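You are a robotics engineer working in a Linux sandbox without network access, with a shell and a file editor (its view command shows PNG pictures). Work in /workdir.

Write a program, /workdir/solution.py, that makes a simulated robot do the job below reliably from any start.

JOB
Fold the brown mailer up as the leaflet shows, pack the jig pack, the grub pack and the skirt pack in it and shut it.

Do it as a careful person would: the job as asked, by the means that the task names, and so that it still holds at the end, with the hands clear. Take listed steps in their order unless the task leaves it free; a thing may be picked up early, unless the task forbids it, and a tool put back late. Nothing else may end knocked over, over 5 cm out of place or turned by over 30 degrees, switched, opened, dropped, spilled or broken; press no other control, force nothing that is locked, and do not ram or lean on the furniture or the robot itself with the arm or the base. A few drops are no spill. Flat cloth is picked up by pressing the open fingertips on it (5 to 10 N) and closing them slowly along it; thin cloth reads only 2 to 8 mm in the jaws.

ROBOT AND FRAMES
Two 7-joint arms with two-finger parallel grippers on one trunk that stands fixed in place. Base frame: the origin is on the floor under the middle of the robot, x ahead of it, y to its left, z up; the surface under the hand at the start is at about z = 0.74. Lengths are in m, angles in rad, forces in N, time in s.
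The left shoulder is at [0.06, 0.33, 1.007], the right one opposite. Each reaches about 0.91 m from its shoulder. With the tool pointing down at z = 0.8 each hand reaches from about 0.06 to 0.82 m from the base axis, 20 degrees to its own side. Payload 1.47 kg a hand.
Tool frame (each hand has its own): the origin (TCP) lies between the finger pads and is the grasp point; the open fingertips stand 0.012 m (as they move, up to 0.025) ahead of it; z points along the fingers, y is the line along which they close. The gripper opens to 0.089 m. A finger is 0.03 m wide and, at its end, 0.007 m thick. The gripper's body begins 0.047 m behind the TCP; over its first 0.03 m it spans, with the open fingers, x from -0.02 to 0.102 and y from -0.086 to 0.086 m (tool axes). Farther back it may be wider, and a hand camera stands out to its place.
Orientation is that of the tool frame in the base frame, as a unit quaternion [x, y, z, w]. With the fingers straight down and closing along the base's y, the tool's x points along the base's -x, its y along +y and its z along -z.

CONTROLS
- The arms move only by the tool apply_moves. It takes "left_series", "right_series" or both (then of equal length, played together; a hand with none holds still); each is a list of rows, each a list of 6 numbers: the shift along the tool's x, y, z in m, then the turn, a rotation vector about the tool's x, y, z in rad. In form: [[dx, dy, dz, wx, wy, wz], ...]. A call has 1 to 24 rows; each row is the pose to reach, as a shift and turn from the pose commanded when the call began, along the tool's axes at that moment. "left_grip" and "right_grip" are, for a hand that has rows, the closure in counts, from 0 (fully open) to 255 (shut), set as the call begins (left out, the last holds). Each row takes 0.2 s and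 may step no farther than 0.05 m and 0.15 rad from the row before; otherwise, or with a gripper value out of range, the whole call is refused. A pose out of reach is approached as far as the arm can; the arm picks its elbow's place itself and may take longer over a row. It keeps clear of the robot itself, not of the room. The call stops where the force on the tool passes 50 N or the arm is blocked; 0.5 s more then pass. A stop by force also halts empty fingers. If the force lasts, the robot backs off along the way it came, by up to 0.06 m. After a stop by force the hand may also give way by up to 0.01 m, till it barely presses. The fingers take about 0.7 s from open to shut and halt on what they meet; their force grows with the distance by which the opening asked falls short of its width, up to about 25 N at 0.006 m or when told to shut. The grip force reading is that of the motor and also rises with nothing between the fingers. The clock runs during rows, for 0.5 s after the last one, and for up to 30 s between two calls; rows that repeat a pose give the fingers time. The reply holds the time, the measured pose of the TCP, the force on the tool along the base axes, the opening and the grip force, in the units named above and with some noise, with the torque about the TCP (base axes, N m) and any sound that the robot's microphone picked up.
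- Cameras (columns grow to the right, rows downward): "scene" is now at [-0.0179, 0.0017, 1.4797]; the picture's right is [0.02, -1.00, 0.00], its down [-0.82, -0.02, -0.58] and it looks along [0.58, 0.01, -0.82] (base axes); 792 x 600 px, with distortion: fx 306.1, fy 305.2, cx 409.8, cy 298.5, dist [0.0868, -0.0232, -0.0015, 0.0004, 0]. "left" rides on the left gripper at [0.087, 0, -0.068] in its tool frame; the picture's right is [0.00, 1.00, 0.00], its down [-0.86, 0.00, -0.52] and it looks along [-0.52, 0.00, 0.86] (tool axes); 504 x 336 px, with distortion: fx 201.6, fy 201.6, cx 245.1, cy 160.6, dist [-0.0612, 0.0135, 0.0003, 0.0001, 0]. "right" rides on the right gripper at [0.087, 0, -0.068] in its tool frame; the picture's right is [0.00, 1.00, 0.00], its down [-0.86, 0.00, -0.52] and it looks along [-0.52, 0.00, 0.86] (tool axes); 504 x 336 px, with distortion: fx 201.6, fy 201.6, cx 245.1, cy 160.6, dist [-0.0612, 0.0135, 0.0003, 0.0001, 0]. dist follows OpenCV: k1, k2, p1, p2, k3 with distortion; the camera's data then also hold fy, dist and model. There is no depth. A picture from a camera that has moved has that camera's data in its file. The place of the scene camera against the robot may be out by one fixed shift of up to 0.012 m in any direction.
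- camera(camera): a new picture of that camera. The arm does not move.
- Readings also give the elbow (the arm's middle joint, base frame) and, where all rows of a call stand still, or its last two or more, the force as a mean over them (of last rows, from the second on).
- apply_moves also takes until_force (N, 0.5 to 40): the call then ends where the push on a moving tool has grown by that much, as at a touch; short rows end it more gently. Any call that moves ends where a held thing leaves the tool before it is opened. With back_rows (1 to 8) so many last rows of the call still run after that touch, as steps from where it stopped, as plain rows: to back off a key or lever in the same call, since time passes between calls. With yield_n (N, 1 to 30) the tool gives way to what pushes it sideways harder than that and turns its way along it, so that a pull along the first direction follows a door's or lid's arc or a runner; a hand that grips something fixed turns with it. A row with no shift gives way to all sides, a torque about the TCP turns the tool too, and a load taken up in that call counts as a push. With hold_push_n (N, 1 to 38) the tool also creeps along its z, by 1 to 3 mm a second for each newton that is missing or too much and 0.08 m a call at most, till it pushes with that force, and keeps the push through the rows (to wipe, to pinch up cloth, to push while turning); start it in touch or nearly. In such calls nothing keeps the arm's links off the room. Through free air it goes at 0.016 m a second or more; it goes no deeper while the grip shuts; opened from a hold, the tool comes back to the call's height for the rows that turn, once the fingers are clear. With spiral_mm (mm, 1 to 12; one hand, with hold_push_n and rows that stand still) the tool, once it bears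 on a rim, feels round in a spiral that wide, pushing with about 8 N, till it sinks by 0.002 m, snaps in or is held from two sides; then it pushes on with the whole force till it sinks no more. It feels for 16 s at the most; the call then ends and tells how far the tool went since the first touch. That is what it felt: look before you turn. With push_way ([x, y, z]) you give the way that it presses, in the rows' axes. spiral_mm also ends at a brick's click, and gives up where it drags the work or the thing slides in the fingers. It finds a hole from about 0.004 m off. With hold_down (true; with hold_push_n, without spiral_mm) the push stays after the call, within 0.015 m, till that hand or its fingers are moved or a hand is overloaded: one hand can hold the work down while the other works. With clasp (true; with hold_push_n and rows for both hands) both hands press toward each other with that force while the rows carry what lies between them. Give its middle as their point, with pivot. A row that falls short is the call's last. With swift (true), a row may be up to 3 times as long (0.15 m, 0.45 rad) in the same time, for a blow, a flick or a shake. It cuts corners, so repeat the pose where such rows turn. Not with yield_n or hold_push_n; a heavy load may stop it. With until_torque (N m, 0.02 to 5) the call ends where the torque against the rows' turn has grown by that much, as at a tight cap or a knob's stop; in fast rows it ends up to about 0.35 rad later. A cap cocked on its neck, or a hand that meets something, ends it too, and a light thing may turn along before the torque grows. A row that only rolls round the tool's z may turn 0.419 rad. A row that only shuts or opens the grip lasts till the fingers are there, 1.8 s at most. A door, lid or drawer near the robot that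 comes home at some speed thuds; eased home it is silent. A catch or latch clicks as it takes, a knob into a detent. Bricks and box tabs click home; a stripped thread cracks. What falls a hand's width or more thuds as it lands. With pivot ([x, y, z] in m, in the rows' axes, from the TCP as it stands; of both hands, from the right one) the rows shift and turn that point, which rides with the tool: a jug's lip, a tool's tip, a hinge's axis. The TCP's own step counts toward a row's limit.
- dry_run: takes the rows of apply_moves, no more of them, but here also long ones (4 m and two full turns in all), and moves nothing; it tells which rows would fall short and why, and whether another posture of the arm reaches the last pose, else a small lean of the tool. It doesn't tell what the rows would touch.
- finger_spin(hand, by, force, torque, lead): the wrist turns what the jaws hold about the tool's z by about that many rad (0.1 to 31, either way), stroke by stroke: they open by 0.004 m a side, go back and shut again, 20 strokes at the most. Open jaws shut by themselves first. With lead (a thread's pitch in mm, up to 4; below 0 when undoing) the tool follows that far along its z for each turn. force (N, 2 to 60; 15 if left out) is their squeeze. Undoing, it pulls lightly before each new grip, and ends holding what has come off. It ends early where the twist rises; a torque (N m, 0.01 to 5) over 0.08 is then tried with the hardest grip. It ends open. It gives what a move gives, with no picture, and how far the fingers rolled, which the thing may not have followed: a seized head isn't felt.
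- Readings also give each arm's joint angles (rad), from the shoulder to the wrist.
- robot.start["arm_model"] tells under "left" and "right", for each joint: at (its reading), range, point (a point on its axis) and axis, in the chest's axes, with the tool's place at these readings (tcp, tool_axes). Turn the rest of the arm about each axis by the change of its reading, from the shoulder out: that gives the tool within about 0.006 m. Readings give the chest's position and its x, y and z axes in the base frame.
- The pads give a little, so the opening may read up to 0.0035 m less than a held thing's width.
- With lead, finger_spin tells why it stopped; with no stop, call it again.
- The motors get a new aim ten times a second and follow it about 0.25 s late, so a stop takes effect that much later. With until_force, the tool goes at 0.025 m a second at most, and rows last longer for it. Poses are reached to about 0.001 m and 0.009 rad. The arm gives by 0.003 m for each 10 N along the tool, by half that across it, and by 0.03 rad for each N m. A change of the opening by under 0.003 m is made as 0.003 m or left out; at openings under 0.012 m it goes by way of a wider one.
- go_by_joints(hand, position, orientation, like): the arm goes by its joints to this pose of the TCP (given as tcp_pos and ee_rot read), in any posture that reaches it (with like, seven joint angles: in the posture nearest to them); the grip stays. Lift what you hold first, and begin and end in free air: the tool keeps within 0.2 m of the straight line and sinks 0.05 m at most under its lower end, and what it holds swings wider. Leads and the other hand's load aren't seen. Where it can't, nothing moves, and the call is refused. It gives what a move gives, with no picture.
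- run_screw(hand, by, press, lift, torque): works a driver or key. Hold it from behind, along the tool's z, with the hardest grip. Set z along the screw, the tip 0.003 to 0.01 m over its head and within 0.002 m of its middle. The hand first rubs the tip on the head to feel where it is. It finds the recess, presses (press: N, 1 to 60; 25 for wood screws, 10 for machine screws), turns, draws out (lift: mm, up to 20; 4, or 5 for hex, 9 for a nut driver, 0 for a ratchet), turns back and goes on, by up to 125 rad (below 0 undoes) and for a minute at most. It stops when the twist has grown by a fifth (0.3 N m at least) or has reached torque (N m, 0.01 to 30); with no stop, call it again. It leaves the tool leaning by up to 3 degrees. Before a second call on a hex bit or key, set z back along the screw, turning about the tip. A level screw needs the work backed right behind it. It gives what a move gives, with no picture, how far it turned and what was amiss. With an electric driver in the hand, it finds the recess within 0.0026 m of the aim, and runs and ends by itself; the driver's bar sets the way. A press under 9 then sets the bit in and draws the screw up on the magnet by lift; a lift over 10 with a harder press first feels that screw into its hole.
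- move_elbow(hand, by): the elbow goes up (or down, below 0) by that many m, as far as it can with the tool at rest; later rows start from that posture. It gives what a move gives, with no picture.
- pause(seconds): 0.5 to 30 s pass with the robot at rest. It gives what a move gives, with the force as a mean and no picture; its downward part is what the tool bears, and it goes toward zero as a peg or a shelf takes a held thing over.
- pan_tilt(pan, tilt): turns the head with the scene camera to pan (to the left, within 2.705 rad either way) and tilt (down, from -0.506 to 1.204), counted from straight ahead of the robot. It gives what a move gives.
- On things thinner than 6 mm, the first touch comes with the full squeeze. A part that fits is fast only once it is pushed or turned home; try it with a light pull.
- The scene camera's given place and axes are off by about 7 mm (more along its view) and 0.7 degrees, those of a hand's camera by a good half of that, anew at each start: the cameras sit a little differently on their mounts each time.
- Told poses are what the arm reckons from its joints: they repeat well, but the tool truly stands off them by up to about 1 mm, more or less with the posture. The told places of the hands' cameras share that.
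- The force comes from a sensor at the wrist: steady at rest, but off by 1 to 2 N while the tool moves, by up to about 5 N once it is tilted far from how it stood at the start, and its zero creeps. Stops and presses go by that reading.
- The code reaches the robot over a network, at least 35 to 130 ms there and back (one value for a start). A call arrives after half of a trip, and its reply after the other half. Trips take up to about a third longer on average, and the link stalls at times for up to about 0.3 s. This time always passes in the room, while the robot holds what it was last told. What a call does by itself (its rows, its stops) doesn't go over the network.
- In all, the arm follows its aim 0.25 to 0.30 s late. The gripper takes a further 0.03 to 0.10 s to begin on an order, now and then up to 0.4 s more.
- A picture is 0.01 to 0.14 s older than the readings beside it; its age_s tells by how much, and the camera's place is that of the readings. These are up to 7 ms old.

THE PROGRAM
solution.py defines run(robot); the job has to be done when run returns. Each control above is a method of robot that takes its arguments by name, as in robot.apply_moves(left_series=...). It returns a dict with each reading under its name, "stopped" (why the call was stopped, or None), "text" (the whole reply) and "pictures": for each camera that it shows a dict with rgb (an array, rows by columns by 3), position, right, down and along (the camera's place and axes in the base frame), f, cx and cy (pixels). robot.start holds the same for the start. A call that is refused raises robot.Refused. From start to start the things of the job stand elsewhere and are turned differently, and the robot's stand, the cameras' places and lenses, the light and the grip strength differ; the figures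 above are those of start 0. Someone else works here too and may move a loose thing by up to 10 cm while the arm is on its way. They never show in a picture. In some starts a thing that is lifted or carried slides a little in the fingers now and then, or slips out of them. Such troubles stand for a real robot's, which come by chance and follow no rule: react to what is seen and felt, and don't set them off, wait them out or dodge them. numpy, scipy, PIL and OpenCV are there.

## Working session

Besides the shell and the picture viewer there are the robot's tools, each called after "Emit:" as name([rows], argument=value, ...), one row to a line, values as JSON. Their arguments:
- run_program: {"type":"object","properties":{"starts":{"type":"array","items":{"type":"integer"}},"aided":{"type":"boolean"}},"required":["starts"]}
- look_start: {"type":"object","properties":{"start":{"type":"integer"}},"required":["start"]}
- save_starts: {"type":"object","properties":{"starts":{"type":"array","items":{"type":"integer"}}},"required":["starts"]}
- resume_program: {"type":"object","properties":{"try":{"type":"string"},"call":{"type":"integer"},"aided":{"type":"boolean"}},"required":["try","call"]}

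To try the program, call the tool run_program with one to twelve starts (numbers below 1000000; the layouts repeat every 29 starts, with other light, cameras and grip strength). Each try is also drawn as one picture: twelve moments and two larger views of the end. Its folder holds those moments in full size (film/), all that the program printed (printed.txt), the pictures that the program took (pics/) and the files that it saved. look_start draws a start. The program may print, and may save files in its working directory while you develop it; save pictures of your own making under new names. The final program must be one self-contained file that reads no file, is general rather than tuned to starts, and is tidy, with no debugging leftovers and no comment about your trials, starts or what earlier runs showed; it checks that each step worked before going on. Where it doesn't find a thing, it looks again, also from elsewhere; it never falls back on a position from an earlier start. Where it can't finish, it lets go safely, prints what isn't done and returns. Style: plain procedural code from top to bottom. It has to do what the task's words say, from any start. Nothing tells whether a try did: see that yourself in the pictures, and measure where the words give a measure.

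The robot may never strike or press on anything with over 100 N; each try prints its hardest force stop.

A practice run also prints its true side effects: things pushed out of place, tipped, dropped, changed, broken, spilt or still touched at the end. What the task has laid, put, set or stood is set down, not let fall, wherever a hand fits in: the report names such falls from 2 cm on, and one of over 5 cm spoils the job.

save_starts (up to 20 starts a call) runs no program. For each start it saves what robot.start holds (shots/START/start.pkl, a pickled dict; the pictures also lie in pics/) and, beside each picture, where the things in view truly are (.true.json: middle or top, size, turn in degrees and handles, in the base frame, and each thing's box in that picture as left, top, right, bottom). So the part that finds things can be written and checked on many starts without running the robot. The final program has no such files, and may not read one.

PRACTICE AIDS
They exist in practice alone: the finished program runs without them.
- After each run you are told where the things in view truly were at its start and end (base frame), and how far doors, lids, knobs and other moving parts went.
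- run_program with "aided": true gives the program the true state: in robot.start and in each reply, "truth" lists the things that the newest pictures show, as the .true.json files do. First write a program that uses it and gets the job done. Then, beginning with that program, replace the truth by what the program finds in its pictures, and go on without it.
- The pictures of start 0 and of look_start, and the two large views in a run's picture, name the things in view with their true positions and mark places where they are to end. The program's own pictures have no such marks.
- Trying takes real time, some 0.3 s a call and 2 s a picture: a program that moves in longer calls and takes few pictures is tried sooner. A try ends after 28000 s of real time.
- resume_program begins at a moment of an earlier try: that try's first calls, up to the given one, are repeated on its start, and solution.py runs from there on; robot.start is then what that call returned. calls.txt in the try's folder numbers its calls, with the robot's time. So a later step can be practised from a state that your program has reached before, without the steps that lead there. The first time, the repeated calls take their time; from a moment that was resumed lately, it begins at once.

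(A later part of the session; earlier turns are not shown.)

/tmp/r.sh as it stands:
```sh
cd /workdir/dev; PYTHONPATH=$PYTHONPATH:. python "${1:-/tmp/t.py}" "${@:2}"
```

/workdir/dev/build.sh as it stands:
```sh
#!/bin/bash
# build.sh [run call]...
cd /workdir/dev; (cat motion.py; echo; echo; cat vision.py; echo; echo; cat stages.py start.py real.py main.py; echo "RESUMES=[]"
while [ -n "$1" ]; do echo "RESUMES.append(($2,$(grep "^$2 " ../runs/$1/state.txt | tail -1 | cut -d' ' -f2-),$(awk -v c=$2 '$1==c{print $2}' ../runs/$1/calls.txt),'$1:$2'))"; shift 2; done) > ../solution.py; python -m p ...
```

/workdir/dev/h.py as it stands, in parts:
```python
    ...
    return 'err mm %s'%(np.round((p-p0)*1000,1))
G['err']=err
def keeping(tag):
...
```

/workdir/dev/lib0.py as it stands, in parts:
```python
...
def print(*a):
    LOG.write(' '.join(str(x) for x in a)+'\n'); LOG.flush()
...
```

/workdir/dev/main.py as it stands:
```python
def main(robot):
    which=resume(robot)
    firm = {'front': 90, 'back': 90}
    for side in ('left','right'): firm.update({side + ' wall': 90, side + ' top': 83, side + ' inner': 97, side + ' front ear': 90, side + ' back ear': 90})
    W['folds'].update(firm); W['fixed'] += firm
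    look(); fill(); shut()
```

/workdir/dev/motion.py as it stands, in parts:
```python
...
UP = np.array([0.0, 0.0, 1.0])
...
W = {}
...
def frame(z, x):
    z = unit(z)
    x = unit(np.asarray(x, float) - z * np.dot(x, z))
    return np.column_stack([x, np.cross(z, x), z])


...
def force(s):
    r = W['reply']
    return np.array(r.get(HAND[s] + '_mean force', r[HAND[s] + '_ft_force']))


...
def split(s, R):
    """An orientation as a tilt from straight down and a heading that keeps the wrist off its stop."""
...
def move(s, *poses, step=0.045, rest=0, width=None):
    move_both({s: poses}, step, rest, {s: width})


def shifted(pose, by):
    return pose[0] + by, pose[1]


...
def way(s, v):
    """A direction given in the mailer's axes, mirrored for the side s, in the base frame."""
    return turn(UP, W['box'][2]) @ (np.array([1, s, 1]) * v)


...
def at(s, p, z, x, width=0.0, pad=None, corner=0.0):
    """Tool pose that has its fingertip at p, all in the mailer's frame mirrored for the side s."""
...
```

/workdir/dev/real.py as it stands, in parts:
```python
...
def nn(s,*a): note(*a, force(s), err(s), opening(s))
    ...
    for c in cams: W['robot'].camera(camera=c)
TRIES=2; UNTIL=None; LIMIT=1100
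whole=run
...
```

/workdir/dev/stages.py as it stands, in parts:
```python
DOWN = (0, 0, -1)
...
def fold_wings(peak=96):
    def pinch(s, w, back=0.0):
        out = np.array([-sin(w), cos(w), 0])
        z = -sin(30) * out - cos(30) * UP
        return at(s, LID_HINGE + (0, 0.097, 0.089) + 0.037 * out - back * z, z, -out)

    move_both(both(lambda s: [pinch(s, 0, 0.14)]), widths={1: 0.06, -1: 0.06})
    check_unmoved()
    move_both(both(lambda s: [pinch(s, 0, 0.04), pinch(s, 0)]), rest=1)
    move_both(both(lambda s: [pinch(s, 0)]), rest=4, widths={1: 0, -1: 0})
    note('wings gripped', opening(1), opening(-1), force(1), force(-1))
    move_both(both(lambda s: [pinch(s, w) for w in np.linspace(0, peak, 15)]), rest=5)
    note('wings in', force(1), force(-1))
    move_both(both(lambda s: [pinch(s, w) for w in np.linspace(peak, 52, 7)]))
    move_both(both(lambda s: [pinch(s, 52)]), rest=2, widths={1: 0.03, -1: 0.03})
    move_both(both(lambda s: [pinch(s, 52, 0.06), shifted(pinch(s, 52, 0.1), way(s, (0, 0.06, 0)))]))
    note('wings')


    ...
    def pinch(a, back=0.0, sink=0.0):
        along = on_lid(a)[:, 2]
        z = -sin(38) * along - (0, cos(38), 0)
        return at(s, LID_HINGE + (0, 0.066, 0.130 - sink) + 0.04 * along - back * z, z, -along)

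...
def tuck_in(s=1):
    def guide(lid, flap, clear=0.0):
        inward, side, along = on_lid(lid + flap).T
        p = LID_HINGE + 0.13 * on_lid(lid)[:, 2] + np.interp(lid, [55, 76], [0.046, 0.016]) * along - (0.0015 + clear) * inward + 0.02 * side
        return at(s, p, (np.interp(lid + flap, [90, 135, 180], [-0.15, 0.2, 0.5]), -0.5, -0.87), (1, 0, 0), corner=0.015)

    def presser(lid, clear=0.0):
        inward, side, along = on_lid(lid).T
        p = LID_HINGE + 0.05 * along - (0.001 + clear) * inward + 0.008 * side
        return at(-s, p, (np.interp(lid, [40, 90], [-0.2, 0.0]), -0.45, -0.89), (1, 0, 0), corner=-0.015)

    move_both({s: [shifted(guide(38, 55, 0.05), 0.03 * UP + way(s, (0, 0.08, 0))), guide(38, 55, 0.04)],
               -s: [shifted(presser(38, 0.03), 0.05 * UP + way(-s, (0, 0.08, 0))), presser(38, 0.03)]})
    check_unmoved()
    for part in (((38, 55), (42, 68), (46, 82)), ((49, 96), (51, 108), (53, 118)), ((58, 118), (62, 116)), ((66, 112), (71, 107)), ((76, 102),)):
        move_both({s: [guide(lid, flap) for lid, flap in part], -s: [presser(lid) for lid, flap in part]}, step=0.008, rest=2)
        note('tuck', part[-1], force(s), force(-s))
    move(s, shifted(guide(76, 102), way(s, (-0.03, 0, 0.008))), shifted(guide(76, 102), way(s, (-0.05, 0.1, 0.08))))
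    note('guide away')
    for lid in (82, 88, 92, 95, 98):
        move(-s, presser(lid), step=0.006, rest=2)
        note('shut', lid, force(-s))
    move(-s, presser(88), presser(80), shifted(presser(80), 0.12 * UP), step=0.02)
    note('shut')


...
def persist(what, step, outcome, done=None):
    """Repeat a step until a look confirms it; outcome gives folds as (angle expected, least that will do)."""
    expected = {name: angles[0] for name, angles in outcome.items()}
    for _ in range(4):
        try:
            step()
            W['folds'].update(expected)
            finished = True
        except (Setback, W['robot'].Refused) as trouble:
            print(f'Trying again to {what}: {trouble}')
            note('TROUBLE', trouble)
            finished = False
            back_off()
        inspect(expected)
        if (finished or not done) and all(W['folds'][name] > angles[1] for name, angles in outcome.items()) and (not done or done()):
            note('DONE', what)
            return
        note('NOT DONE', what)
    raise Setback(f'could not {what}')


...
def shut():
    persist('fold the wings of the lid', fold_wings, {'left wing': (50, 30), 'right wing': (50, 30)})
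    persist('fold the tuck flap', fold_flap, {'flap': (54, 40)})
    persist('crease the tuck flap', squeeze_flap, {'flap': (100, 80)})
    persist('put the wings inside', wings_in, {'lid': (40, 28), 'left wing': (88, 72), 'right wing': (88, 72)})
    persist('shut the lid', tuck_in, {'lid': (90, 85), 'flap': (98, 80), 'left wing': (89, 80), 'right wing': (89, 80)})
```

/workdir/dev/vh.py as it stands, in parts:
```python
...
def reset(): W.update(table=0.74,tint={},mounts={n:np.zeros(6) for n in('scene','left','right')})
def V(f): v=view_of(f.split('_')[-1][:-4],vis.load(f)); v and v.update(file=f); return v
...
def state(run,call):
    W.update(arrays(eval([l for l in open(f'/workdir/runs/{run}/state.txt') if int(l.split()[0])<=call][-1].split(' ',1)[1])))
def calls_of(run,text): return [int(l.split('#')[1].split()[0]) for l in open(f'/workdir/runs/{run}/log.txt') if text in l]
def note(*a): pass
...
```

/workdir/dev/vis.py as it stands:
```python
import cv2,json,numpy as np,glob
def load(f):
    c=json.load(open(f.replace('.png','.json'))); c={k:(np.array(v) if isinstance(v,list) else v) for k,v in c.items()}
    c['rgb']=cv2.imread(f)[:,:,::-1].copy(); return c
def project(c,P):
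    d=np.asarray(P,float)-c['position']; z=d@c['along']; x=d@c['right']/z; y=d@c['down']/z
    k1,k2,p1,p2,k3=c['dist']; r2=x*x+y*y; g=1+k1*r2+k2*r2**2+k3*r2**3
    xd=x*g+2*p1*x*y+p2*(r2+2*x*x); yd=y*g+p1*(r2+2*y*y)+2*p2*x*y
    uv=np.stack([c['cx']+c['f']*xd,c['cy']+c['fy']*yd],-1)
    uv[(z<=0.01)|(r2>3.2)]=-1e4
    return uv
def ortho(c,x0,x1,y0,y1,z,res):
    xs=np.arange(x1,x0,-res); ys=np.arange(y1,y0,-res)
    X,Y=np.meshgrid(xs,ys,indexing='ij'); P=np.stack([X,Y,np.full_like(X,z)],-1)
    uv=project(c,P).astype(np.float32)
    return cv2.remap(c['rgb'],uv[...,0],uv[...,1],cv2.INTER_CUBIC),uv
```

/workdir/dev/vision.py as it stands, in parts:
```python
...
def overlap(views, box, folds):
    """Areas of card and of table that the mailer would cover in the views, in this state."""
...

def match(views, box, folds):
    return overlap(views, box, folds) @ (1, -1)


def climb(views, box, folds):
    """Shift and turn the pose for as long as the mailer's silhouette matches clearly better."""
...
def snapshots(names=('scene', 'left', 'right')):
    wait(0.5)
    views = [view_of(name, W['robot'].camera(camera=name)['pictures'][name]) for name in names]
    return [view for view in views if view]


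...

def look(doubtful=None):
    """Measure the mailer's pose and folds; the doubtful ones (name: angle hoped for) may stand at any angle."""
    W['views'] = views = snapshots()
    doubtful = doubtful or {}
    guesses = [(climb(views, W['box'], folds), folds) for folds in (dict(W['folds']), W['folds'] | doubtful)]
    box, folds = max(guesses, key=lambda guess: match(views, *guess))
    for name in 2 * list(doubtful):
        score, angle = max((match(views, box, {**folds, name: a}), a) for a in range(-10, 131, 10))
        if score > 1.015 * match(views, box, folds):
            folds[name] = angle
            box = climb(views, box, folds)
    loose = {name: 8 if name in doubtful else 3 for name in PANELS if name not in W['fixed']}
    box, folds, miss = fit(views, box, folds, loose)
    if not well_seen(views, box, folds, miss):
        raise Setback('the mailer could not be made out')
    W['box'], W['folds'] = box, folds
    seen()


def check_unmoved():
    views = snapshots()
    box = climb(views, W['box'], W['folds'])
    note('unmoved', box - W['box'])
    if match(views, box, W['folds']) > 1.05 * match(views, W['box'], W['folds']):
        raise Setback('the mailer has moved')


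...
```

View /tmp/s.png

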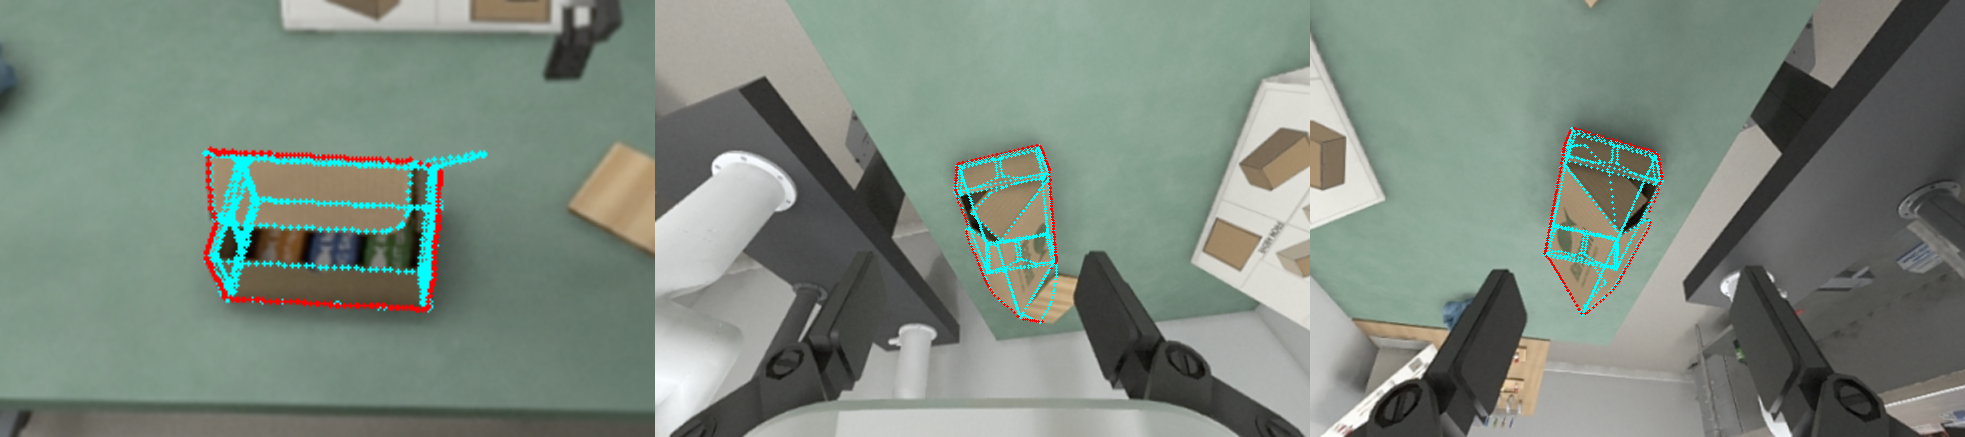

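```bash
cd /workdir/dev; python - <<'EOF'
s=open('stages.py').read()
s=s.replace("[pinch(s, 52, 0.06), shifted(pinch(s, 52, 0.1), way(s, (0, 0.06, 0)))]","[pinch(s, 52, 0.05), (shifted(pinch(s, 52, 0.05), 0.04 * UP)[0], frame(DOWN, pinch(s, 52)[1][:, 0]))]")
s=s.replace('''    for lid in (82, 88, 92, 95, 98):
        move(-s, presser(lid), step=0.006, rest=2)
        note('shut', lid, force(-s))
    move(-s, presser(88), presser(80), shifted(presser(80), 0.12 * UP), step=0.02)
    note('shut')
''','''    move(-s, *[presser(lid) for lid in (82, 88, 92, 95)], step=0.004, rest=2)
    note('tucked', force(-s))
    move(-s, presser(88), presser(80), shifted(presser(80), 0.12 * UP), step=0.02)
    note('tucked')


def press_lid(s=1):
    def finger(h):
        return at(s, (-0.035, 0, h), (0, -0.2, -1), (0, -1, 0))

    move(s, finger(0.2), width=0)
    check_unmoved()
    move(s, finger(0.15), rest=2)
    zero = force(s)
    move(s, finger(0.11), step=0.02)
    for h in (0.084, 0.079, 0.076, 0.074, 0.072, 0.07):
        move(s, finger(h), step=0.005, rest=2)
        nn(s, 'press lid', h)
        if (force(s) - zero)[2] > 10:
            break
    move(s, finger(0.09), step=0.008)
    move(s, finger(0.2))
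''')
s=s.replace("""    persist('shut the lid', tuck_in, {'lid': (90, 85), 'flap': (98, 80), 'left wing': (89, 80), 'right wing': (89, 80)})""",
"""    persist('tuck the flap in', tuck_in, {'lid': (76, 65), 'flap': (100, 88), 'left wing': (89, 75), 'right wing': (89, 75)})
    persist('shut the lid', press_lid, {'lid': (90, 86.5), 'flap': (95, 80)})""")
open('stages.py','w').write(s)
v=open('vision.py').read()
v=v.replace('''def match(views, box, folds):
    return overlap(views, box, folds) @ (1, -1)''','''def match(views, box, folds, strictness=1):
    return overlap(views, box, folds) @ (1, -strictness)''')
v=v.replace('''        score, angle = max((match(views, box, {**folds, name: a}), a) for a in range(-10, 131, 10))
        if score > 1.015 * match(views, box, folds):''','''        score, angle = max((match(views, box, folds | {name: a}, 5), a) for a in range(-10, 131, 10))
        if score > match(views, box, folds, 5) + 0.015 * match(views, box, folds):''')
open('vision.py','w').write(v)
EOF
cat > /tmp/t.py <<'EOF'
from vh import *
import vh,sys,re
def relook(run,call,doubt):
    fs=sorted(glob.glob(f'/workdir/runs/{run}/pics/*.png')); calls=[int(l.split()[0]) for l in open(f'/workdir/runs/{run}/calls.txt') if l.split()[-1]=='camera']
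    P=dict(zip(calls[::-1],fs[::-1])); reset(); state(run,call); old=dict(W['folds']); state(run,call-1) ; W['folds'].update(doubt)
    vs=[V(P[c]) for c in (call-2,call-1,call)]; vh.snapshots=lambda: vs; t=time.time()
    try: look(doubt)
    except Setback as e: print(e)
    print(run,call,{k:(round(W['folds'][k]),round(old[k])) for k in doubt},'%.1fs'%(time.time()-t))
relook('055_start0',458,{'lid':40,'left wing':88,'right wing':88})
relook('055_start0',480,{'lid':40,'left wing':88,'right wing':88})
relook('055_start0',504,{'lid':90,'flap':98,'left wing':88,'right wing':88})
relook('055_start0',398,{'left wing':88,'right wing':0})
relook('055_start0',398,{'left wing':0,'right wing':88})
relook('055_start0',417,{'flap':100})
relook('055_start0',417,{'flap':0})
relook('055_start0',436,{'flap':54})
relook('055_start0',436,{'lid':40,'left wing':88,'right wing':88})
for c in calls_of('049_start2','NOT DONE'): relook('049_start2',c,{'right wall':90,'right top':83,'right inner':97})
c=calls_of('049_start0','DONE fold the back')[0]; relook('049_start0',c,{'left front ear':91,'left back ear':87}); relook('049_start0',c,{'right wall':90,'right top':83,'right inner':97})
c=calls_of('049_start0','DONE fold the right ears')[0]; relook('049_start0',c,{'right front ear':0,'right back ear':0})
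c=calls_of('049_start0','DONE raise the back')[0]; relook('049_start0',c,{'back':84})
EOF
/tmp/r.sh; grep -E "seen|DONE" ../runs/049_start2/log.txt | tail -6
```

```text
055_start0 458 {'lid': (38, 38), 'left wing': (91, 91), 'right wing': (87, -13)} 0.4s
055_start0 480 {'lid': (56, 56), 'left wing': (86, 86), 'right wing': (86, 86)} 0.4s
055_start0 504 {'lid': (77, 77), 'flap': (106, 106), 'left wing': (89, 89), 'right wing': (87, 88)} 0.5s
055_start0 398 {'left wing': (50, 50), 'right wing': (49, 49)} 0.4s
055_start0 398 {'left wing': (50, 50), 'right wing': (49, 49)} 0.4s
055_start0 417 {'flap': (53, 53)} 0.3s
055_start0 417 {'flap': (53, 53)} 0.3s
055_start0 436 {'flap': (100, 100)} 0.3s
055_start0 436 {'lid': (0, 0), 'left wing': (47, 48), 'right wing': (49, 49)} 0.5s
049_start2 77 {'right wall': (38, 2), 'right top': (67, -1), 'right inner': (98, -2)} 0.4s
the mailer could not be made out
049_start2 190 {'right wall': (90, 1), 'right top': (83, 0), 'right inner': (97, -2)} 0.5s
049_start2 346 {'right wall': (50, 50), 'right top': (62, 62), 'right inner': (100, 100)} 0.4s
049_start2 407 {'right wall': (51, 51), 'right top': (68, 68), 'right inner': (101, 101)} 0.4s
the mailer could not be made out
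049_start0 124 {'left front ear': (91, -6), 'left back ear': (87, 1)} 0.4s
the mailer could not be made out
049_start0 124 {'right wall': (90, 0), 'right top': (83, 0), 'right inner': (97, -1)} 0.5s
049_start0 187 {'right front ear': (92, 89), 'right back ear': (90, 89)} 0.4s
049_start0 97 {'back': (38, 38)} 0.4s
507.7 #346 seen [-0.9, 0.6, -0.4] TF 4/-0 RWT 62/51 RIW 100/61 
507.7 #346 NOT DONE fold the right side wall 
522.9 #360 seen [-1.1, -0.3, -0.0] RIW 100/61 
540.6 #377 seen [0.3, -0.5, 0.4] RIW 99/61 
588.4 #407 seen [-0.6, 0.8, -0.4] TF 4/-0 RWT 68/43 RIW 101/66 
588.4 #407 NOT DONE fold the right side wall 
```

```bash
cd /workdir/dev; python - <<'EOF'
s=open('stages.py').read()
s=s.replace("""            step()
            W['folds'].update(expected)
""","""            step()
""")
open('stages.py','w').write(s)
v=open('vision.py').read()
a=v.index("def look(doubtful=None):"); b=v.index("    loose = {name: 8")
v=v[:a]+'''def look(doubtful=None):
    """Measure the mailer's pose and folds; the doubtful ones (name: angle hoped for) may stand at any angle."""
    def better(new, old):
        return match(views, *new, 5) > match(views, *old, 5) + 0.015 * match(views, *old)

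    W['views'] = views = snapshots()
    doubtful = doubtful or {}
    hoped, unchanged = ((climb(views, W['box'], folds), folds) for folds in (W['folds'] | doubtful, W['folds']))
    box, folds = unchanged if better(unchanged, hoped) else hoped
    for name in 2 * list(doubtful):
        other = max((folds | {name: a} for a in range(-10, 131, 10)), key=lambda angles: match(views, box, angles, 5))
        if better((box, other), (box, folds)):
            box, folds = climb(views, box, other), other
'''+v[b:]
open('vision.py','w').write(v)
EOF
sed -i "s/ ; W\['folds'\].update(doubt)//" /tmp/t.py; cat >> /tmp/t.py <<'EOF'
EXP={'front wall':{'front':85},'raise the back':{'back':36},'fold the back':{'back':84},'left ears':{'left front ear':91,'left back ear':87},'right ears':{'right front ear':91,'right back ear':87},'right side':{'right wall':90,'right top':83,'right inner':97},'left side':{'left wall':90,'left top':83,'left inner':97}}
for run in ('049_start11','049_start9'):
  for k,e in EXP.items():
    for l in open(f'/workdir/runs/{run}/log.txt'):
        if 'DONE' in l and k in l: relook(run,int(l.split('#')[1].split()[0]),e)
EOF
/tmp/r.sh
```

```text
055_start0 458 {'lid': (38, 38), 'left wing': (91, 91), 'right wing': (87, -13)} 0.4s
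055_start0 480 {'lid': (56, 56), 'left wing': (86, 86), 'right wing': (86, 86)} 0.4s
055_start0 504 {'lid': (77, 77), 'flap': (106, 106), 'left wing': (89, 89), 'right wing': (87, 88)} 0.5s
055_start0 398 {'left wing': (50, 50), 'right wing': (49, 49)} 0.4s
055_start0 398 {'left wing': (50, 50), 'right wing': (49, 49)} 0.4s
055_start0 417 {'flap': (53, 53)} 0.3s
055_start0 417 {'flap': (53, 53)} 0.3s
055_start0 436 {'flap': (100, 100)} 0.3s
055_start0 436 {'lid': (0, 0), 'left wing': (47, 48), 'right wing': (49, 49)} 0.4s
049_start2 77 {'right wall': (2, 2), 'right top': (0, -1), 'right inner': (-3, -2)} 0.4s
the mailer could not be made out
049_start2 190 {'right wall': (1, 1), 'right top': (1, 0), 'right inner': (-1, -2)} 0.5s
049_start2 346 {'right wall': (50, 50), 'right top': (62, 62), 'right inner': (100, 100)} 0.5s
049_start2 407 {'right wall': (51, 51), 'right top': (34, 68), 'right inner': (75, 101)} 0.4s
the mailer could not be made out
049_start0 124 {'left front ear': (-6, -6), 'left back ear': (1, 1)} 0.4s
the mailer could not be made out
049_start0 124 {'right wall': (0, 0), 'right top': (2, 0), 'right inner': (1, -1)} 0.5s
049_start0 187 {'right front ear': (89, 89), 'right back ear': (90, 89)} 0.4s
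049_start0 97 {'back': (38, 38)} 0.3s
049_start11 91 {'front': (83, 83)} 0.3s
049_start11 133 {'back': (39, 39)} 0.3s
049_start11 160 {'back': (82, 82)} 0.3s
049_start11 191 {'left front ear': (90, 90), 'left back ear': (85, 85)} 0.3s
049_start11 222 {'right front ear': (89, 89), 'right back ear': (85, 85)} 0.3s
049_start11 282 {'right wall': (89, 89), 'right top': (79, 79), 'right inner': (97, 97)} 0.4s
049_start11 321 {'left wall': (89, 138), 'left top': (75, 5), 'left inner': (99, 2)} 0.4s
049_start11 362 {'left wall': (89, 89), 'left top': (73, 73), 'left inner': (99, 99)} 0.4s
049_start9 73 {'front': (86, 86)} 0.3s
049_start9 115 {'back': (39, 39)} 0.3s
049_start9 141 {'back': (68, 68)} 0.4s
049_start9 168 {'back': (82, 82)} 0.3s
049_start9 199 {'left front ear': (87, 87), 'left back ear': (85, 85)} 0.4s
049_start9 230 {'right front ear': (89, 89), 'right back ear': (86, 86)} 0.3s
049_start9 291 {'right wall': (89, 89), 'right top': (79, 79), 'right inner': (97, 97)} 0.4s
049_start9 335 {'left wall': (89, 90), 'left top': (75, 83), 'left inner': (99, 97)} 0.4s
```

```bash
cd /workdir/dev; printf 'def main(robot):\n    whole(Count(robot))\n' > main.py; sed -i 's/TRIES=2; UNTIL=None; LIMIT=1100/TRIES=3; UNTIL=None; LIMIT=1200/' real.py; ./build.sh
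cat > sum.py <<'EOF'
import sys,glob,re
for d in sorted(glob.glob('/workdir/runs/%s_start*'%sys.argv[1]),key=lambda d:int(d.split('start')[1])):
    try: L=open(d+'/log.txt').read().splitlines()
    except FileNotFoundError: L=[]
    P=open(d+'/printed.txt').read().strip().splitlines()
    print('==',d.split('/')[-1],L[-2][:40] if len(L)>1 else '',L[-1:],'|',P[-1][:150] if P else '')
    el=[(float(re.findall(r'[-\d.]+',l)[2]),l.split()[1]) for l in L if 'ELBOW' in l]
    if el: print('   elbow',min(el),[n for y,n in el if y<-0.345])
    for l in L:
        if re.search('TROUBLE|NOT DONE|REFUSED|SETBACK| rock 0|NOTE',l) and not re.search('heard : click|stops so far|: stopped in row',l): print('  ',l[:170].strip())
EOF
sed -i "s/^G\['err'\]=err/G['err']=err\nG['nn']=lambda s,*a: note(*a, force(s), err(s), opening(s))/" h.py
```

```text
(no output)
```

Emit:
run_program(starts=[1,2,3,4,6,7,9,10,12,14,17,19], aided=true)

```text
start 1: the program ran to its end; ended at 790 s after 496 calls; force stops 0; side effects: lure box lid is still touched; lure box flap is still touched; picture: runs/056_start1/film.png
truly, at the start (base frame, m): brown mailer middle [0.476, 0.17, 0.741], turned -90.0 degrees; jig pack middle [0.393, -0.323, 0.76], turned -45.0 degrees; brown mailer inside top [0.48, 0.17, 0.743], turned -90.0 degrees; grub pack middle [0.446, -0.263, 0.76], turned -42.0 degrees; skirt pack middle [0.499, -0.204, 0.76], turned -38.0 degrees; order board middle [0.446, -0.263, 0.746], turned -42.0 degrees; brown mailer front wall middle [0.373, 0.17, 0.741], turned to 0.0 degrees (shut 90.0, open 0.0); brown mailer right front ear middle [0.374, 0.035, 0.741], turned to -0.0 degrees (shut 90.0, open 0.0); brown mailer left front ear middle [0.374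, 0.305, 0.741], turned to -0.0 degrees (shut 90.0, open 0.0); brown mailer back wall middle [0.579, 0.17, 0.741], turned to -0.0 degrees (shut 90.0, open 0.0); brown mailer right outer wall middle [0.476, 0.025, 0.741], turned to 0.0 degrees (shut 90.0, open 0.0); brown mailer left outer wall middle [0.476, 0.315, 0.741], turned to 0.0 degrees (shut 90.0, open 0.0); brown mailer right inner wall middle [0.476, -0.054, 0.741], turned to 0.0 degrees (shut 90.0, open 0.0); brown mailer right wall top middle [0.476, -0.015, 0.741], turned to 0.0 degrees (shut 90.0, open 0.0); brown mailer left wall top middle [0.476, 0.355, 0.741], turned to 0.0 degrees (shut 90.0, open 0.0); brown mailer right back ear middle [0.578, 0.035, 0.741], turned to 0.0 degrees (shut 90.0, open 0.0)
truly, at the end (base frame, m): brown mailer middle [0.41, 0.176, 0.741], turned -109.0 degrees; jig pack middle [0.438, 0.231, 0.751], turned -20.0 degrees; grub pack middle [0.396, 0.118, 0.751], turned -19.0 degrees; skirt pack middle [0.415, 0.176, 0.751], turned -19.0 degrees; brown mailer tuck flap middle [0.368, 0.191, 0.878], turned to 102.1 degrees (shut 90.0, open 0.0); brown mailer lid middle [0.428, 0.17, 0.86], turned to 43.9 degrees (shut 90.0, open 0.0); brown mailer front wall middle [0.347, 0.198, 0.778], turned to 90.1 degrees (shut 90.0, open 0.0); brown mailer back wall middle [0.472, 0.154, 0.778], turned to 91.1 degrees (shut 90.0, open 0.0); brown mailer right lid wing middle [0.377, 0.084, 0.841], turned to 88.3 degrees (shut 90.0, open 0.0); brown mailer right wall top middle [0.375, 0.077, 0.815], turned to 82.2 degrees (shut 90.0, open 0.0); brown mailer left lid wing middle [0.442, 0.269, 0.841], turned to 88.3 degrees (shut 90.0, open 0.0); brown mailer right inner wall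 middle [0.376, 0.081, 0.779], turned to 97.2 degrees (shut 90.0, open 0.0); brown mailer left wall top middle [0.445, 0.275, 0.815], turned to 82.3 degrees (shut 90.0, open 0.0); brown mailer right outer wall middle [0.374, 0.074, 0.778], turned to 89.7 degrees (shut 90.0, open 0.0); brown mailer left outer wall middle [0.446, 0.279, 0.778], turned to 89.7 degrees (shut 90.0, open 0.0); order board middle [0.446, -0.263, 0.746], turned -42.0 degrees
truly, parts that move: brown mailer front wall turns from 90 (shut) to 0 (open) degrees: 0 at the start, 0 to 142.4 on the way, 90.1 at the end; brown mailer right front ear turns from 90 (shut) to 0 (open) degrees: -0 at the start, -15.9 to 162 on the way, 89.6 at the end; brown mailer left front ear turns from 90 (shut) to 0 (open) degrees: -0 at the start, -15.9 to 160.2 on the way, 89.6 at the end; brown mailer back wall turns from 90 (shut) to 0 (open) degrees: -0 at the start, -0 to 141.5 on the way, 91.1 at the end; brown mailer right outer wall turns from 90 (shut) to 0 (open) degrees: 0 at the start, -2.1 to 90.3 on the way, 89.7 at the end; brown mailer left outer wall turns from 90 (shut) to 0 (open) degrees: 0 at the start, -0.1 to 90 on the way, 89.7 at the end; brown mailer right inner wall turns from 90 (shut) to 0 (open) degrees: 0 at the start, -0.2 to 109.5 on the way, 97.2 at the end; brown mailer right wall top turns from 90 (shut) to 0 (open) degrees: 0 at the start, -0.4 to 98.3 on the way, 82.2 at the end
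Trying again to tuck the flap in: left hand out of reach, approached as far as the arm can: row 1 (row 1: the arm would meet the robot's body; short by 0.016 m and 0.0 rad)
Stopped, as left hand out of reach, approached as far as the arm can: row 1 (row 1: the arm would meet the robot's body; short by 0.016 m and 0.0 rad). Not done: shutting the lid.
The hands could not be taken clear: left hand out of reach, approached as far as the arm can: row 1 (row 1: the arm would meet the robot's body; short by 0.018 m and 0.0 rad)

start 2: the program ran to its end; ended at 831 s after 561 calls; force stops 0; side effects: lure box front is still touched; lure box lid is still touched; lure box flap is still touched; picture: runs/056_start2/film.png
truly, at the start (base frame, m): brown mailer middle [0.571, 0.018, 0.741], turned -54.0 degrees; jig pack middle [0.603, -0.318, 0.76], turned 94.0 degrees; brown mailer inside top [0.574, 0.02, 0.743], turned -54.0 degrees; grub pack middle [0.523, -0.327, 0.76], turned 97.0 degrees; skirt pack middle [0.444, -0.337, 0.76], turned 100.0 degrees; brown mailer left outer wall middle [0.486, 0.135, 0.741], turned to 0.0 degrees (shut 90.0, open 0.0); brown mailer left wall top middle [0.462, 0.168, 0.741], turned to 0.0 degrees (shut 90.0, open 0.0); brown mailer left front ear middle [0.409, 0.067, 0.741], turned to -0.0 degrees (shut 90.0, open 0.0); brown mailer left back ear middle [0.574, 0.187, 0.741], turned to 0.0 degrees (shut 90.0, open 0.0); brown mailer left inner wall middle [0.439, 0.199, 0.741], turned to 0.0 degrees (shut 90.0, open 0.0); brown mailer front wall middle [0.488, -0.042, 0.741], turned to 0.0 degrees (shut 90.0, open 0.0); brown mailer back wall middle [0.654, 0.079, 0.741], turned to -0.0 degrees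 (shut 90.0, open 0.0); brown mailer left lid wing middle [0.664, 0.239, 0.741], turned to 0.0 degrees (shut 90.0, open 0.0); brown mailer lid middle [0.736, 0.138, 0.741], turned to 0.0 degrees (shut 90.0, open 0.0); brown mailer right outer wall middle [0.656, -0.099, 0.741], turned to 0.0 degrees (shut 90.0, open 0.0); brown mailer right front ear middle [0.568, -0.151, 0.741], turned to -0.0 degrees (shut 90.0, open 0.0)
truly, at the end (base frame, m): brown mailer middle [0.407, 0.172, 0.741], turned -106.0 degrees; jig pack middle [0.429, 0.228, 0.751], turned 163.0 degrees; grub pack middle [0.395, 0.114, 0.751], turned 164.0 degrees; skirt pack middle [0.411, 0.172, 0.751], turned 164.0 degrees; brown mailer lid middle [0.428, 0.166, 0.863], turned to 41.2 degrees (shut 90.0, open 0.0); brown mailer tuck flap middle [0.371, 0.182, 0.881], turned to 109.5 degrees (shut 90.0, open 0.0); brown mailer front wall middle [0.344, 0.19, 0.778], turned to 90.6 degrees (shut 90.0, open 0.0); brown mailer back wall middle [0.47, 0.153, 0.778], turned to 91.1 degrees (shut 90.0, open 0.0); brown mailer right lid wing middle [0.38, 0.078, 0.845], turned to 88.2 degrees (shut 90.0, open 0.0); brown mailer left lid wing middle [0.435, 0.266, 0.845], turned to 88.2 degrees (shut 90.0, open 0.0); brown mailer right wall top middle [0.378, 0.071, 0.815], turned to 83.0 degrees (shut 90.0, open 0.0); brown mailer right back ear middle [0.412, 0.061, 0.776], turned to 89.6 degrees (shut 90.0, open 0.0); brown mailer left wall top middle [0.437, 0.273, 0.815], turned to 84.6 degrees (shut 90.0, open 0.0); brown mailer right inner wall middle [0.379, 0.074, 0.779], turned to 96.4 degrees (shut 90.0, open 0.0); brown mailer right outer wall middle [0.377, 0.068, 0.778], turned to 89.7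 degrees (shut 90.0, open 0.0); brown mailer left outer wall middle [0.438, 0.276, 0.778], turned to 89.6 degrees (shut 90.0, open 0.0)
truly, parts that move: brown mailer left outer wall turns from 90 (shut) to 0 (open) degrees: 0 at the start, 0 to 90.3 on the way, 89.6 at the end; brown mailer left wall top turns from 90 (shut) to 0 (open) degrees: 0 at the start, -0.2 to 99.4 on the way, 84.6 at the end; brown mailer left front ear turns from 90 (shut) to 0 (open) degrees: -0 at the start, -13.7 to 164.2 on the way, 89.6 at the end; brown mailer left back ear turns from 90 (shut) to 0 (open) degrees: 0 at the start, -15.6 to 153.7 on the way, 89.6 at the end; brown mailer left inner wall turns from 90 (shut) to 0 (open) degrees: 0 at the start, 0 to 109.3 on the way, 94.8 at the end; brown mailer front wall turns from 90 (shut) to 0 (open) degrees: 0 at the start, 0 to 141.7 on the way, 90.6 at the end; brown mailer back wall turns from 90 (shut) to 0 (open) degrees: -0 at the start, -0 to 143.2 on the way, 91.1 at the end; brown mailer left lid wing turns from 90 (shut) to 0 (open) degrees: 0 at the start, -0.5 to 95.6 on the way, 88.2 at the end
Trying again to tuck the flap in: left hand out of reach, approached as far as the arm can: row 1 (row 1: the arm would meet the robot's body; short by 0.023 m and 0.0 rad)
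Stopped, as left hand out of reach, approached as far as the arm can: row 1 (row 1: the arm would meet the robot's body; short by 0.018 m and 0.0 rad). Not done: shutting the lid.
The hands could not be taken clear: left hand out of reach, approached as far as the arm can: row 1 (row 1: the arm would meet the robot's body; short by 0.018 m and 0.0 rad)

start 3: the program ran to its end; ended at 763 s after 498 calls; force stops 0; side effects: lure box lid is still touched; picture: runs/056_start3/film.png
truly, at the start (base frame, m): brown mailer middle [0.526, 0.17, 0.741], turned -90.0 degrees; jig pack middle [0.634, -0.325, 0.76], turned 13.0 degrees; brown mailer inside top [0.53, 0.17, 0.743], turned -90.0 degrees; grub pack middle [0.611, -0.248, 0.76], turned 17.0 degrees; skirt pack middle [0.589, -0.171, 0.76], turned 20.0 degrees; brown mailer front wall middle [0.423, 0.17, 0.741], turned to 0.0 degrees (shut 90.0, open 0.0); brown mailer left front ear middle [0.424, 0.305, 0.741], turned to -0.0 degrees (shut 90.0, open 0.0); brown mailer right front ear middle [0.424, 0.035, 0.741], turned to -0.0 degrees (shut 90.0, open 0.0); brown mailer left outer wall middle [0.526, 0.315, 0.741], turned to 0.0 degrees (shut 90.0, open 0.0); brown mailer right outer wall middle [0.526, 0.025, 0.741], turned to 0.0 degrees (shut 90.0, open 0.0); brown mailer back wall middle [0.629, 0.17, 0.741], turned to -0.0 degrees (shut 90.0, open 0.0); brown mailer left wall top middle [0.526, 0.355, 0.741], turned to 0.0 degrees (shut 90.0, open 0.0); brown mailer right wall top middle [0.526, -0.015, 0.741], turned to 0.0 degrees (shut 90.0, open 0.0); order board middle [0.611, -0.248, 0.746], turned 17.0 degrees; brown mailer right inner wall middle [0.526, -0.054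, 0.741], turned to 0.0 degrees (shut 90.0, open 0.0); brown mailer left back ear middle [0.628, 0.305, 0.741], turned to 0.0 degrees (shut 90.0, open 0.0)
truly, at the end (base frame, m): brown mailer middle [0.4, 0.18, 0.741], turned -112.0 degrees; jig pack middle [0.429, 0.236, 0.751], turned 158.0 degrees; grub pack middle [0.382, 0.124, 0.751], turned 158.0 degrees; skirt pack middle [0.404, 0.18, 0.751], turned 159.0 degrees; brown mailer lid middle [0.422, 0.171, 0.864], turned to 39.0 degrees (shut 90.0, open 0.0); brown mailer tuck flap middle [0.364, 0.194, 0.888], turned to 101.0 degrees (shut 90.0, open 0.0); brown mailer back wall middle [0.461, 0.155, 0.778], turned to 91.1 degrees (shut 90.0, open 0.0); brown mailer front wall middle [0.338, 0.204, 0.778], turned to 90.2 degrees (shut 90.0, open 0.0); brown mailer right lid wing middle [0.366, 0.088, 0.847], turned to 88.0 degrees (shut 90.0, open 0.0); brown mailer left lid wing middle [0.438, 0.27, 0.847], turned to 87.9 degrees (shut 90.0, open 0.0); brown mailer right wall top middle [0.362, 0.082, 0.815], turned to 83.4 degrees (shut 90.0, open 0.0); brown mailer left wall top middle [0.439, 0.278, 0.815], turned to 83.8 degrees (shut 90.0, open 0.0); brown mailer right inner wall middle [0.363, 0.085, 0.779], turned to 96.0 degrees (shut 90.0, open 0.0); brown mailer right outer wall middle [0.36, 0.079, 0.778], turned to 89.7 degrees (shut 90.0, open 0.0); brown mailer left outer wall middle [0.44, 0.281, 0.778], turned to 89.7 degrees (shut 90.0, open 0.0); order board middle [0.611, -0.248, 0.746], turned 17.0 degrees
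truly, parts that move: brown mailer front wall turns from 90 (shut) to 0 (open) degrees: 0 at the start, 0 to 142.4 on the way, 90.2 at the end; brown mailer left front ear turns from 90 (shut) to 0 (open) degrees: -0 at the start, -16.1 to 162 on the way, 89.6 at the end; brown mailer right front ear turns from 90 (shut) to 0 (open) degrees: -0 at the start, -16.1 to 166.1 on the way, 89.6 at the end; brown mailer left outer wall turns from 90 (shut) to 0 (open) degrees: 0 at the start, 0 to 90 on the way, 89.7 at the end; brown mailer right outer wall turns from 90 (shut) to 0 (open) degrees: 0 at the start, -2.3 to 90.3 on the way, 89.7 at the end; brown mailer back wall turns from 90 (shut) to 0 (open) degrees: -0 at the start, -0 to 137.9 on the way, 91.1 at the end; brown mailer left wall top turns from 90 (shut) to 0 (open) degrees: 0 at the start, 0 to 98.1 on the way, 83.8 at the end; brown mailer right wall top turns from 90 (shut) to 0 (open) degrees: 0 at the start, -0.3 to 98 on the way, 83.4 at the end
Trying again to tuck the flap in: left hand out of reach, approached as far as the arm can: row 1 (row 1: the arm would meet the robot's body; short by 0.019 m and 0.0 rad)
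Stopped, as left hand out of reach, approached as far as the arm can: row 2 (row 2: the arm would meet the robot's body; short by 0.016 m and 0.0 rad). Not done: shutting the lid.
The hands could not be taken clear: left hand out of reach, approached as far as the arm can: row 1 (row 1: the arm would meet the robot's body; short by 0.018 m and 0.0 rad)

start 4: the program ran to its end; ended at 865 s after 534 calls; force stops 0; side effects: lure box lid is still touched; picture: runs/056_start4/film.png
truly, at the start (base frame, m): brown mailer middle [0.512, 0.138, 0.741], turned -90.0 degrees; jig pack middle [0.586, -0.203, 0.76], turned 172.0 degrees; brown mailer inside top [0.516, 0.138, 0.743], turned -90.0 degrees; grub pack middle [0.58, -0.283, 0.76], turned 175.0 degrees; skirt pack middle [0.573, -0.363, 0.76], turned 178.0 degrees; brown mailer front wall middle [0.409, 0.139, 0.741], turned to 0.0 degrees (shut 90.0, open 0.0); brown mailer right front ear middle [0.409, 0.004, 0.741], turned to -0.0 degrees (shut 90.0, open 0.0); brown mailer right outer wall middle [0.511, -0.007, 0.741], turned to 0.0 degrees (shut 90.0, open 0.0); brown mailer left front ear middle [0.411, 0.274, 0.741], turned to -0.0 degrees (shut 90.0, open 0.0); brown mailer back wall middle [0.615, 0.137, 0.741], turned to -0.0 degrees (shut 90.0, open 0.0); brown mailer right wall top middle [0.51, -0.047, 0.741], turned to 0.0 degrees (shut 90.0, open 0.0); brown mailer left outer wall middle [0.513, 0.283, 0.741], turned to 0.0 degrees (shut 90.0, open 0.0); brown mailer right back ear middle [0.613, 0.002, 0.741], turned to 0.0 degrees (shut 90.0, open 0.0); brown mailer right inner wall middle [0.51, -0.086, 0.741], turned to 0.0 degrees (shut 90.0, open 0.0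); brown mailer left wall top middle [0.513, 0.323, 0.741], turned to 0.0 degrees (shut 90.0, open 0.0); brown mailer left back ear middle [0.615, 0.272, 0.741], turned to 0.0 degrees (shut 90.0, open 0.0)
truly, at the end (base frame, m): brown mailer middle [0.413, 0.173, 0.741], turned -109.0 degrees; grub pack middle [0.4, 0.116, 0.751], turned -18.0 degrees; skirt pack middle [0.418, 0.174, 0.751], turned -19.0 degrees; brown mailer tuck flap middle [0.369, 0.188, 0.878], turned to 100.0 degrees (shut 90.0, open 0.0); brown mailer lid middle [0.431, 0.167, 0.86], turned to 44.5 degrees (shut 90.0, open 0.0); brown mailer front wall middle [0.35, 0.194, 0.778], turned to 90.0 degrees (shut 90.0, open 0.0); brown mailer back wall middle [0.476, 0.152, 0.778], turned to 91.1 degrees (shut 90.0, open 0.0); brown mailer right lid wing middle [0.381, 0.081, 0.841], turned to 88.3 degrees (shut 90.0, open 0.0); brown mailer right wall top middle [0.38, 0.073, 0.815], turned to 82.9 degrees (shut 90.0, open 0.0); brown mailer right back ear middle [0.414, 0.062, 0.776], turned to 89.6 degrees (shut 90.0, open 0.0); brown mailer left lid wing middle [0.443, 0.266, 0.841], turned to 88.3 degrees (shut 90.0, open 0.0); brown mailer right inner wall middle [0.381, 0.077, 0.779], turned to 96.5 degrees (shut 90.0, open 0.0); brown mailer left wall top middle [0.447, 0.273, 0.815], turned to 84.3 degrees (shut 90.0, open 0.0); brown mailer right outer wall middle [0.379, 0.07, 0.778], turned to 89.7 degrees (shut 90.0, open 0.0); brown mailer left outer wall middle [0.448, 0.276, 0.778], turned to 89.6 degrees (shut 90.0, open 0.0); order board middle [0.58, -0.283, 0.746], turned 175.0 degrees
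truly, parts that move: brown mailer front wall turns from 90 (shut) to 0 (open) degrees: 0 at the start, 0 to 142.6 on the way, 90 at the end; brown mailer right front ear turns from 90 (shut) to 0 (open) degrees: -0 at the start, -16.6 to 163.1 on the way, 89.6 at the end; brown mailer right outer wall turns from 90 (shut) to 0 (open) degrees: 0 at the start, -2.3 to 90.3 on the way, 89.7 at the end; brown mailer left front ear turns from 90 (shut) to 0 (open) degrees: -0 at the start, -16.6 to 163.1 on the way, 89.6 at the end; brown mailer back wall turns from 90 (shut) to 0 (open) degrees: -0 at the start, -0 to 145.6 on the way, 91.1 at the end; brown mailer right wall top turns from 90 (shut) to 0 (open) degrees: 0 at the start, -0.3 to 98.7 on the way, 82.9 at the end; brown mailer left outer wall turns from 90 (shut) to 0 (open) degrees: 0 at the start, 0 to 90.2 on the way, 89.6 at the end; brown mailer right back ear turns from 90 (shut) to 0 (open) degrees: 0 at the start, -21.4 to 154.5 on the way, 89.6 at the end
Trying again to pack the jig pack: no pack is between the fingers
Trying again to tuck the flap in: left hand out of reach, approached as far as the arm can: row 1 (row 1: the arm would meet the robot's body; short by 0.013 m and 0.0 rad)
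Stopped, as left hand out of reach, approached as far as the arm can: row 1 (row 1: the arm would meet the robot's body; short by 0.018 m and 0.0 rad). Not done: shutting the lid.
The hands could not be taken clear: left hand out of reach, approached as far as the arm can: row 1 (row 1: the arm would meet the robot's body; short by 0.018 m and 0.0 rad)

start 6: the program ran to its end; ended at 826 s after 549 calls; force stops 0; side effects: none; picture: runs/056_start6/film.png
truly, at the start (base frame, m): brown mailer middle [0.476, 0.12, 0.741], turned -90.0 degrees; jig pack middle [0.438, -0.393, 0.76], turned 8.0 degrees; brown mailer inside top [0.48, 0.12, 0.743], turned -90.0 degrees; grub pack middle [0.423, -0.315, 0.76], turned 11.0 degrees; skirt pack middle [0.407, -0.236, 0.76], turned 14.0 degrees; brown mailer right outer wall middle [0.476, -0.025, 0.741], turned to 0.0 degrees (shut 90.0, open 0.0); brown mailer front wall middle [0.373, 0.12, 0.741], turned to 0.0 degrees (shut 90.0, open 0.0); brown mailer right front ear middle [0.374, -0.015, 0.741], turned to -0.0 degrees (shut 90.0, open 0.0); brown mailer right wall top middle [0.476, -0.065, 0.741], turned to 0.0 degrees (shut 90.0, open 0.0); brown mailer back wall middle [0.579, 0.12, 0.741], turned to -0.0 degrees (shut 90.0, open 0.0); brown mailer right back ear middle [0.578, -0.015, 0.741], turned to 0.0 degrees (shut 90.0, open 0.0); brown mailer right inner wall middle [0.476, -0.104, 0.741], turned to 0.0 degrees (shut 90.0, open 0.0); brown mailer left outer wall middle [0.476, 0.265, 0.741], turned to 0.0 degrees (shut 90.0, open 0.0); brown mailer left front ear middle [0.374, 0.255, 0.741], turned to -0.0 degrees (shut 90.0, open 0.0); brown mailer left back ear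 middle [0.578, 0.255, 0.741], turned to 0.0 degrees (shut 90.0, open 0.0); brown mailer lid middle [0.68, 0.12, 0.741], turned to 0.0 degrees (shut 90.0, open 0.0)
truly, at the end (base frame, m): brown mailer middle [0.375, 0.201, 0.741], turned -122.0 degrees; jig pack middle [0.418, 0.25, 0.751], turned 148.0 degrees; grub pack middle [0.35, 0.148, 0.751], turned 149.0 degrees; skirt pack middle [0.384, 0.2, 0.751], turned 148.0 degrees; brown mailer left lid wing middle [0.431, 0.282, 0.851], turned to 87.5 degrees (shut 90.0, open 0.0); brown mailer left wall top middle [0.431, 0.291, 0.815], turned to 83.2 degrees (shut 90.0, open 0.0); brown mailer tuck flap middle [0.346, 0.22, 0.895], turned to 100.0 degrees (shut 90.0, open 0.0); brown mailer lid middle [0.398, 0.187, 0.867], turned to 35.0 degrees (shut 90.0, open 0.0); brown mailer left outer wall middle [0.433, 0.293, 0.778], turned to 89.7 degrees (shut 90.0, open 0.0); brown mailer left inner wall middle [0.429, 0.287, 0.779], turned to 96.2 degrees (shut 90.0, open 0.0); brown mailer right lid wing middle [0.326, 0.116, 0.851], turned to 87.5 degrees (shut 90.0, open 0.0); brown mailer right wall top middle [0.319, 0.112, 0.815], turned to 84.3 degrees (shut 90.0, open 0.0); brown mailer back wall middle [0.431, 0.166, 0.778], turned to 91.0 degrees (shut 90.0, open 0.0); brown mailer front wall middle [0.319, 0.237, 0.778], turned to 90.3 degrees (shut 90.0, open 0.0); brown mailer right outer wall middle [0.317, 0.11, 0.778], turned to 89.6 degrees (shut 90.0, open 0.0); order board middle [0.423, -0.315, 0.746], turned 11.0 degrees
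truly, parts that move: brown mailer right outer wall turns from 90 (shut) to 0 (open) degrees: 0 at the start, -2.3 to 90.3 on the way, 89.6 at the end; brown mailer front wall turns from 90 (shut) to 0 (open) degrees: 0 at the start, 0 to 142 on the way, 90.3 at the end; brown mailer right front ear turns from 90 (shut) to 0 (open) degrees: -0 at the start, -14.4 to 163.5 on the way, 89.6 at the end; brown mailer right wall top turns from 90 (shut) to 0 (open) degrees: 0 at the start, -0.3 to 98.9 on the way, 84.3 at the end; brown mailer back wall turns from 90 (shut) to 0 (open) degrees: -0 at the start, -0 to 143.5 on the way, 91 at the end; brown mailer right back ear turns from 90 (shut) to 0 (open) degrees: 0 at the start, -16.3 to 156.6 on the way, 89.6 at the end; brown mailer right inner wall turns from 90 (shut) to 0 (open) degrees: 0 at the start, -0.1 to 109.4 on the way, 95.1 at the end; brown mailer left outer wall turns from 90 (shut) to 0 (open) degrees: 0 at the start, 0 to 90 on the way, 89.7 at the end
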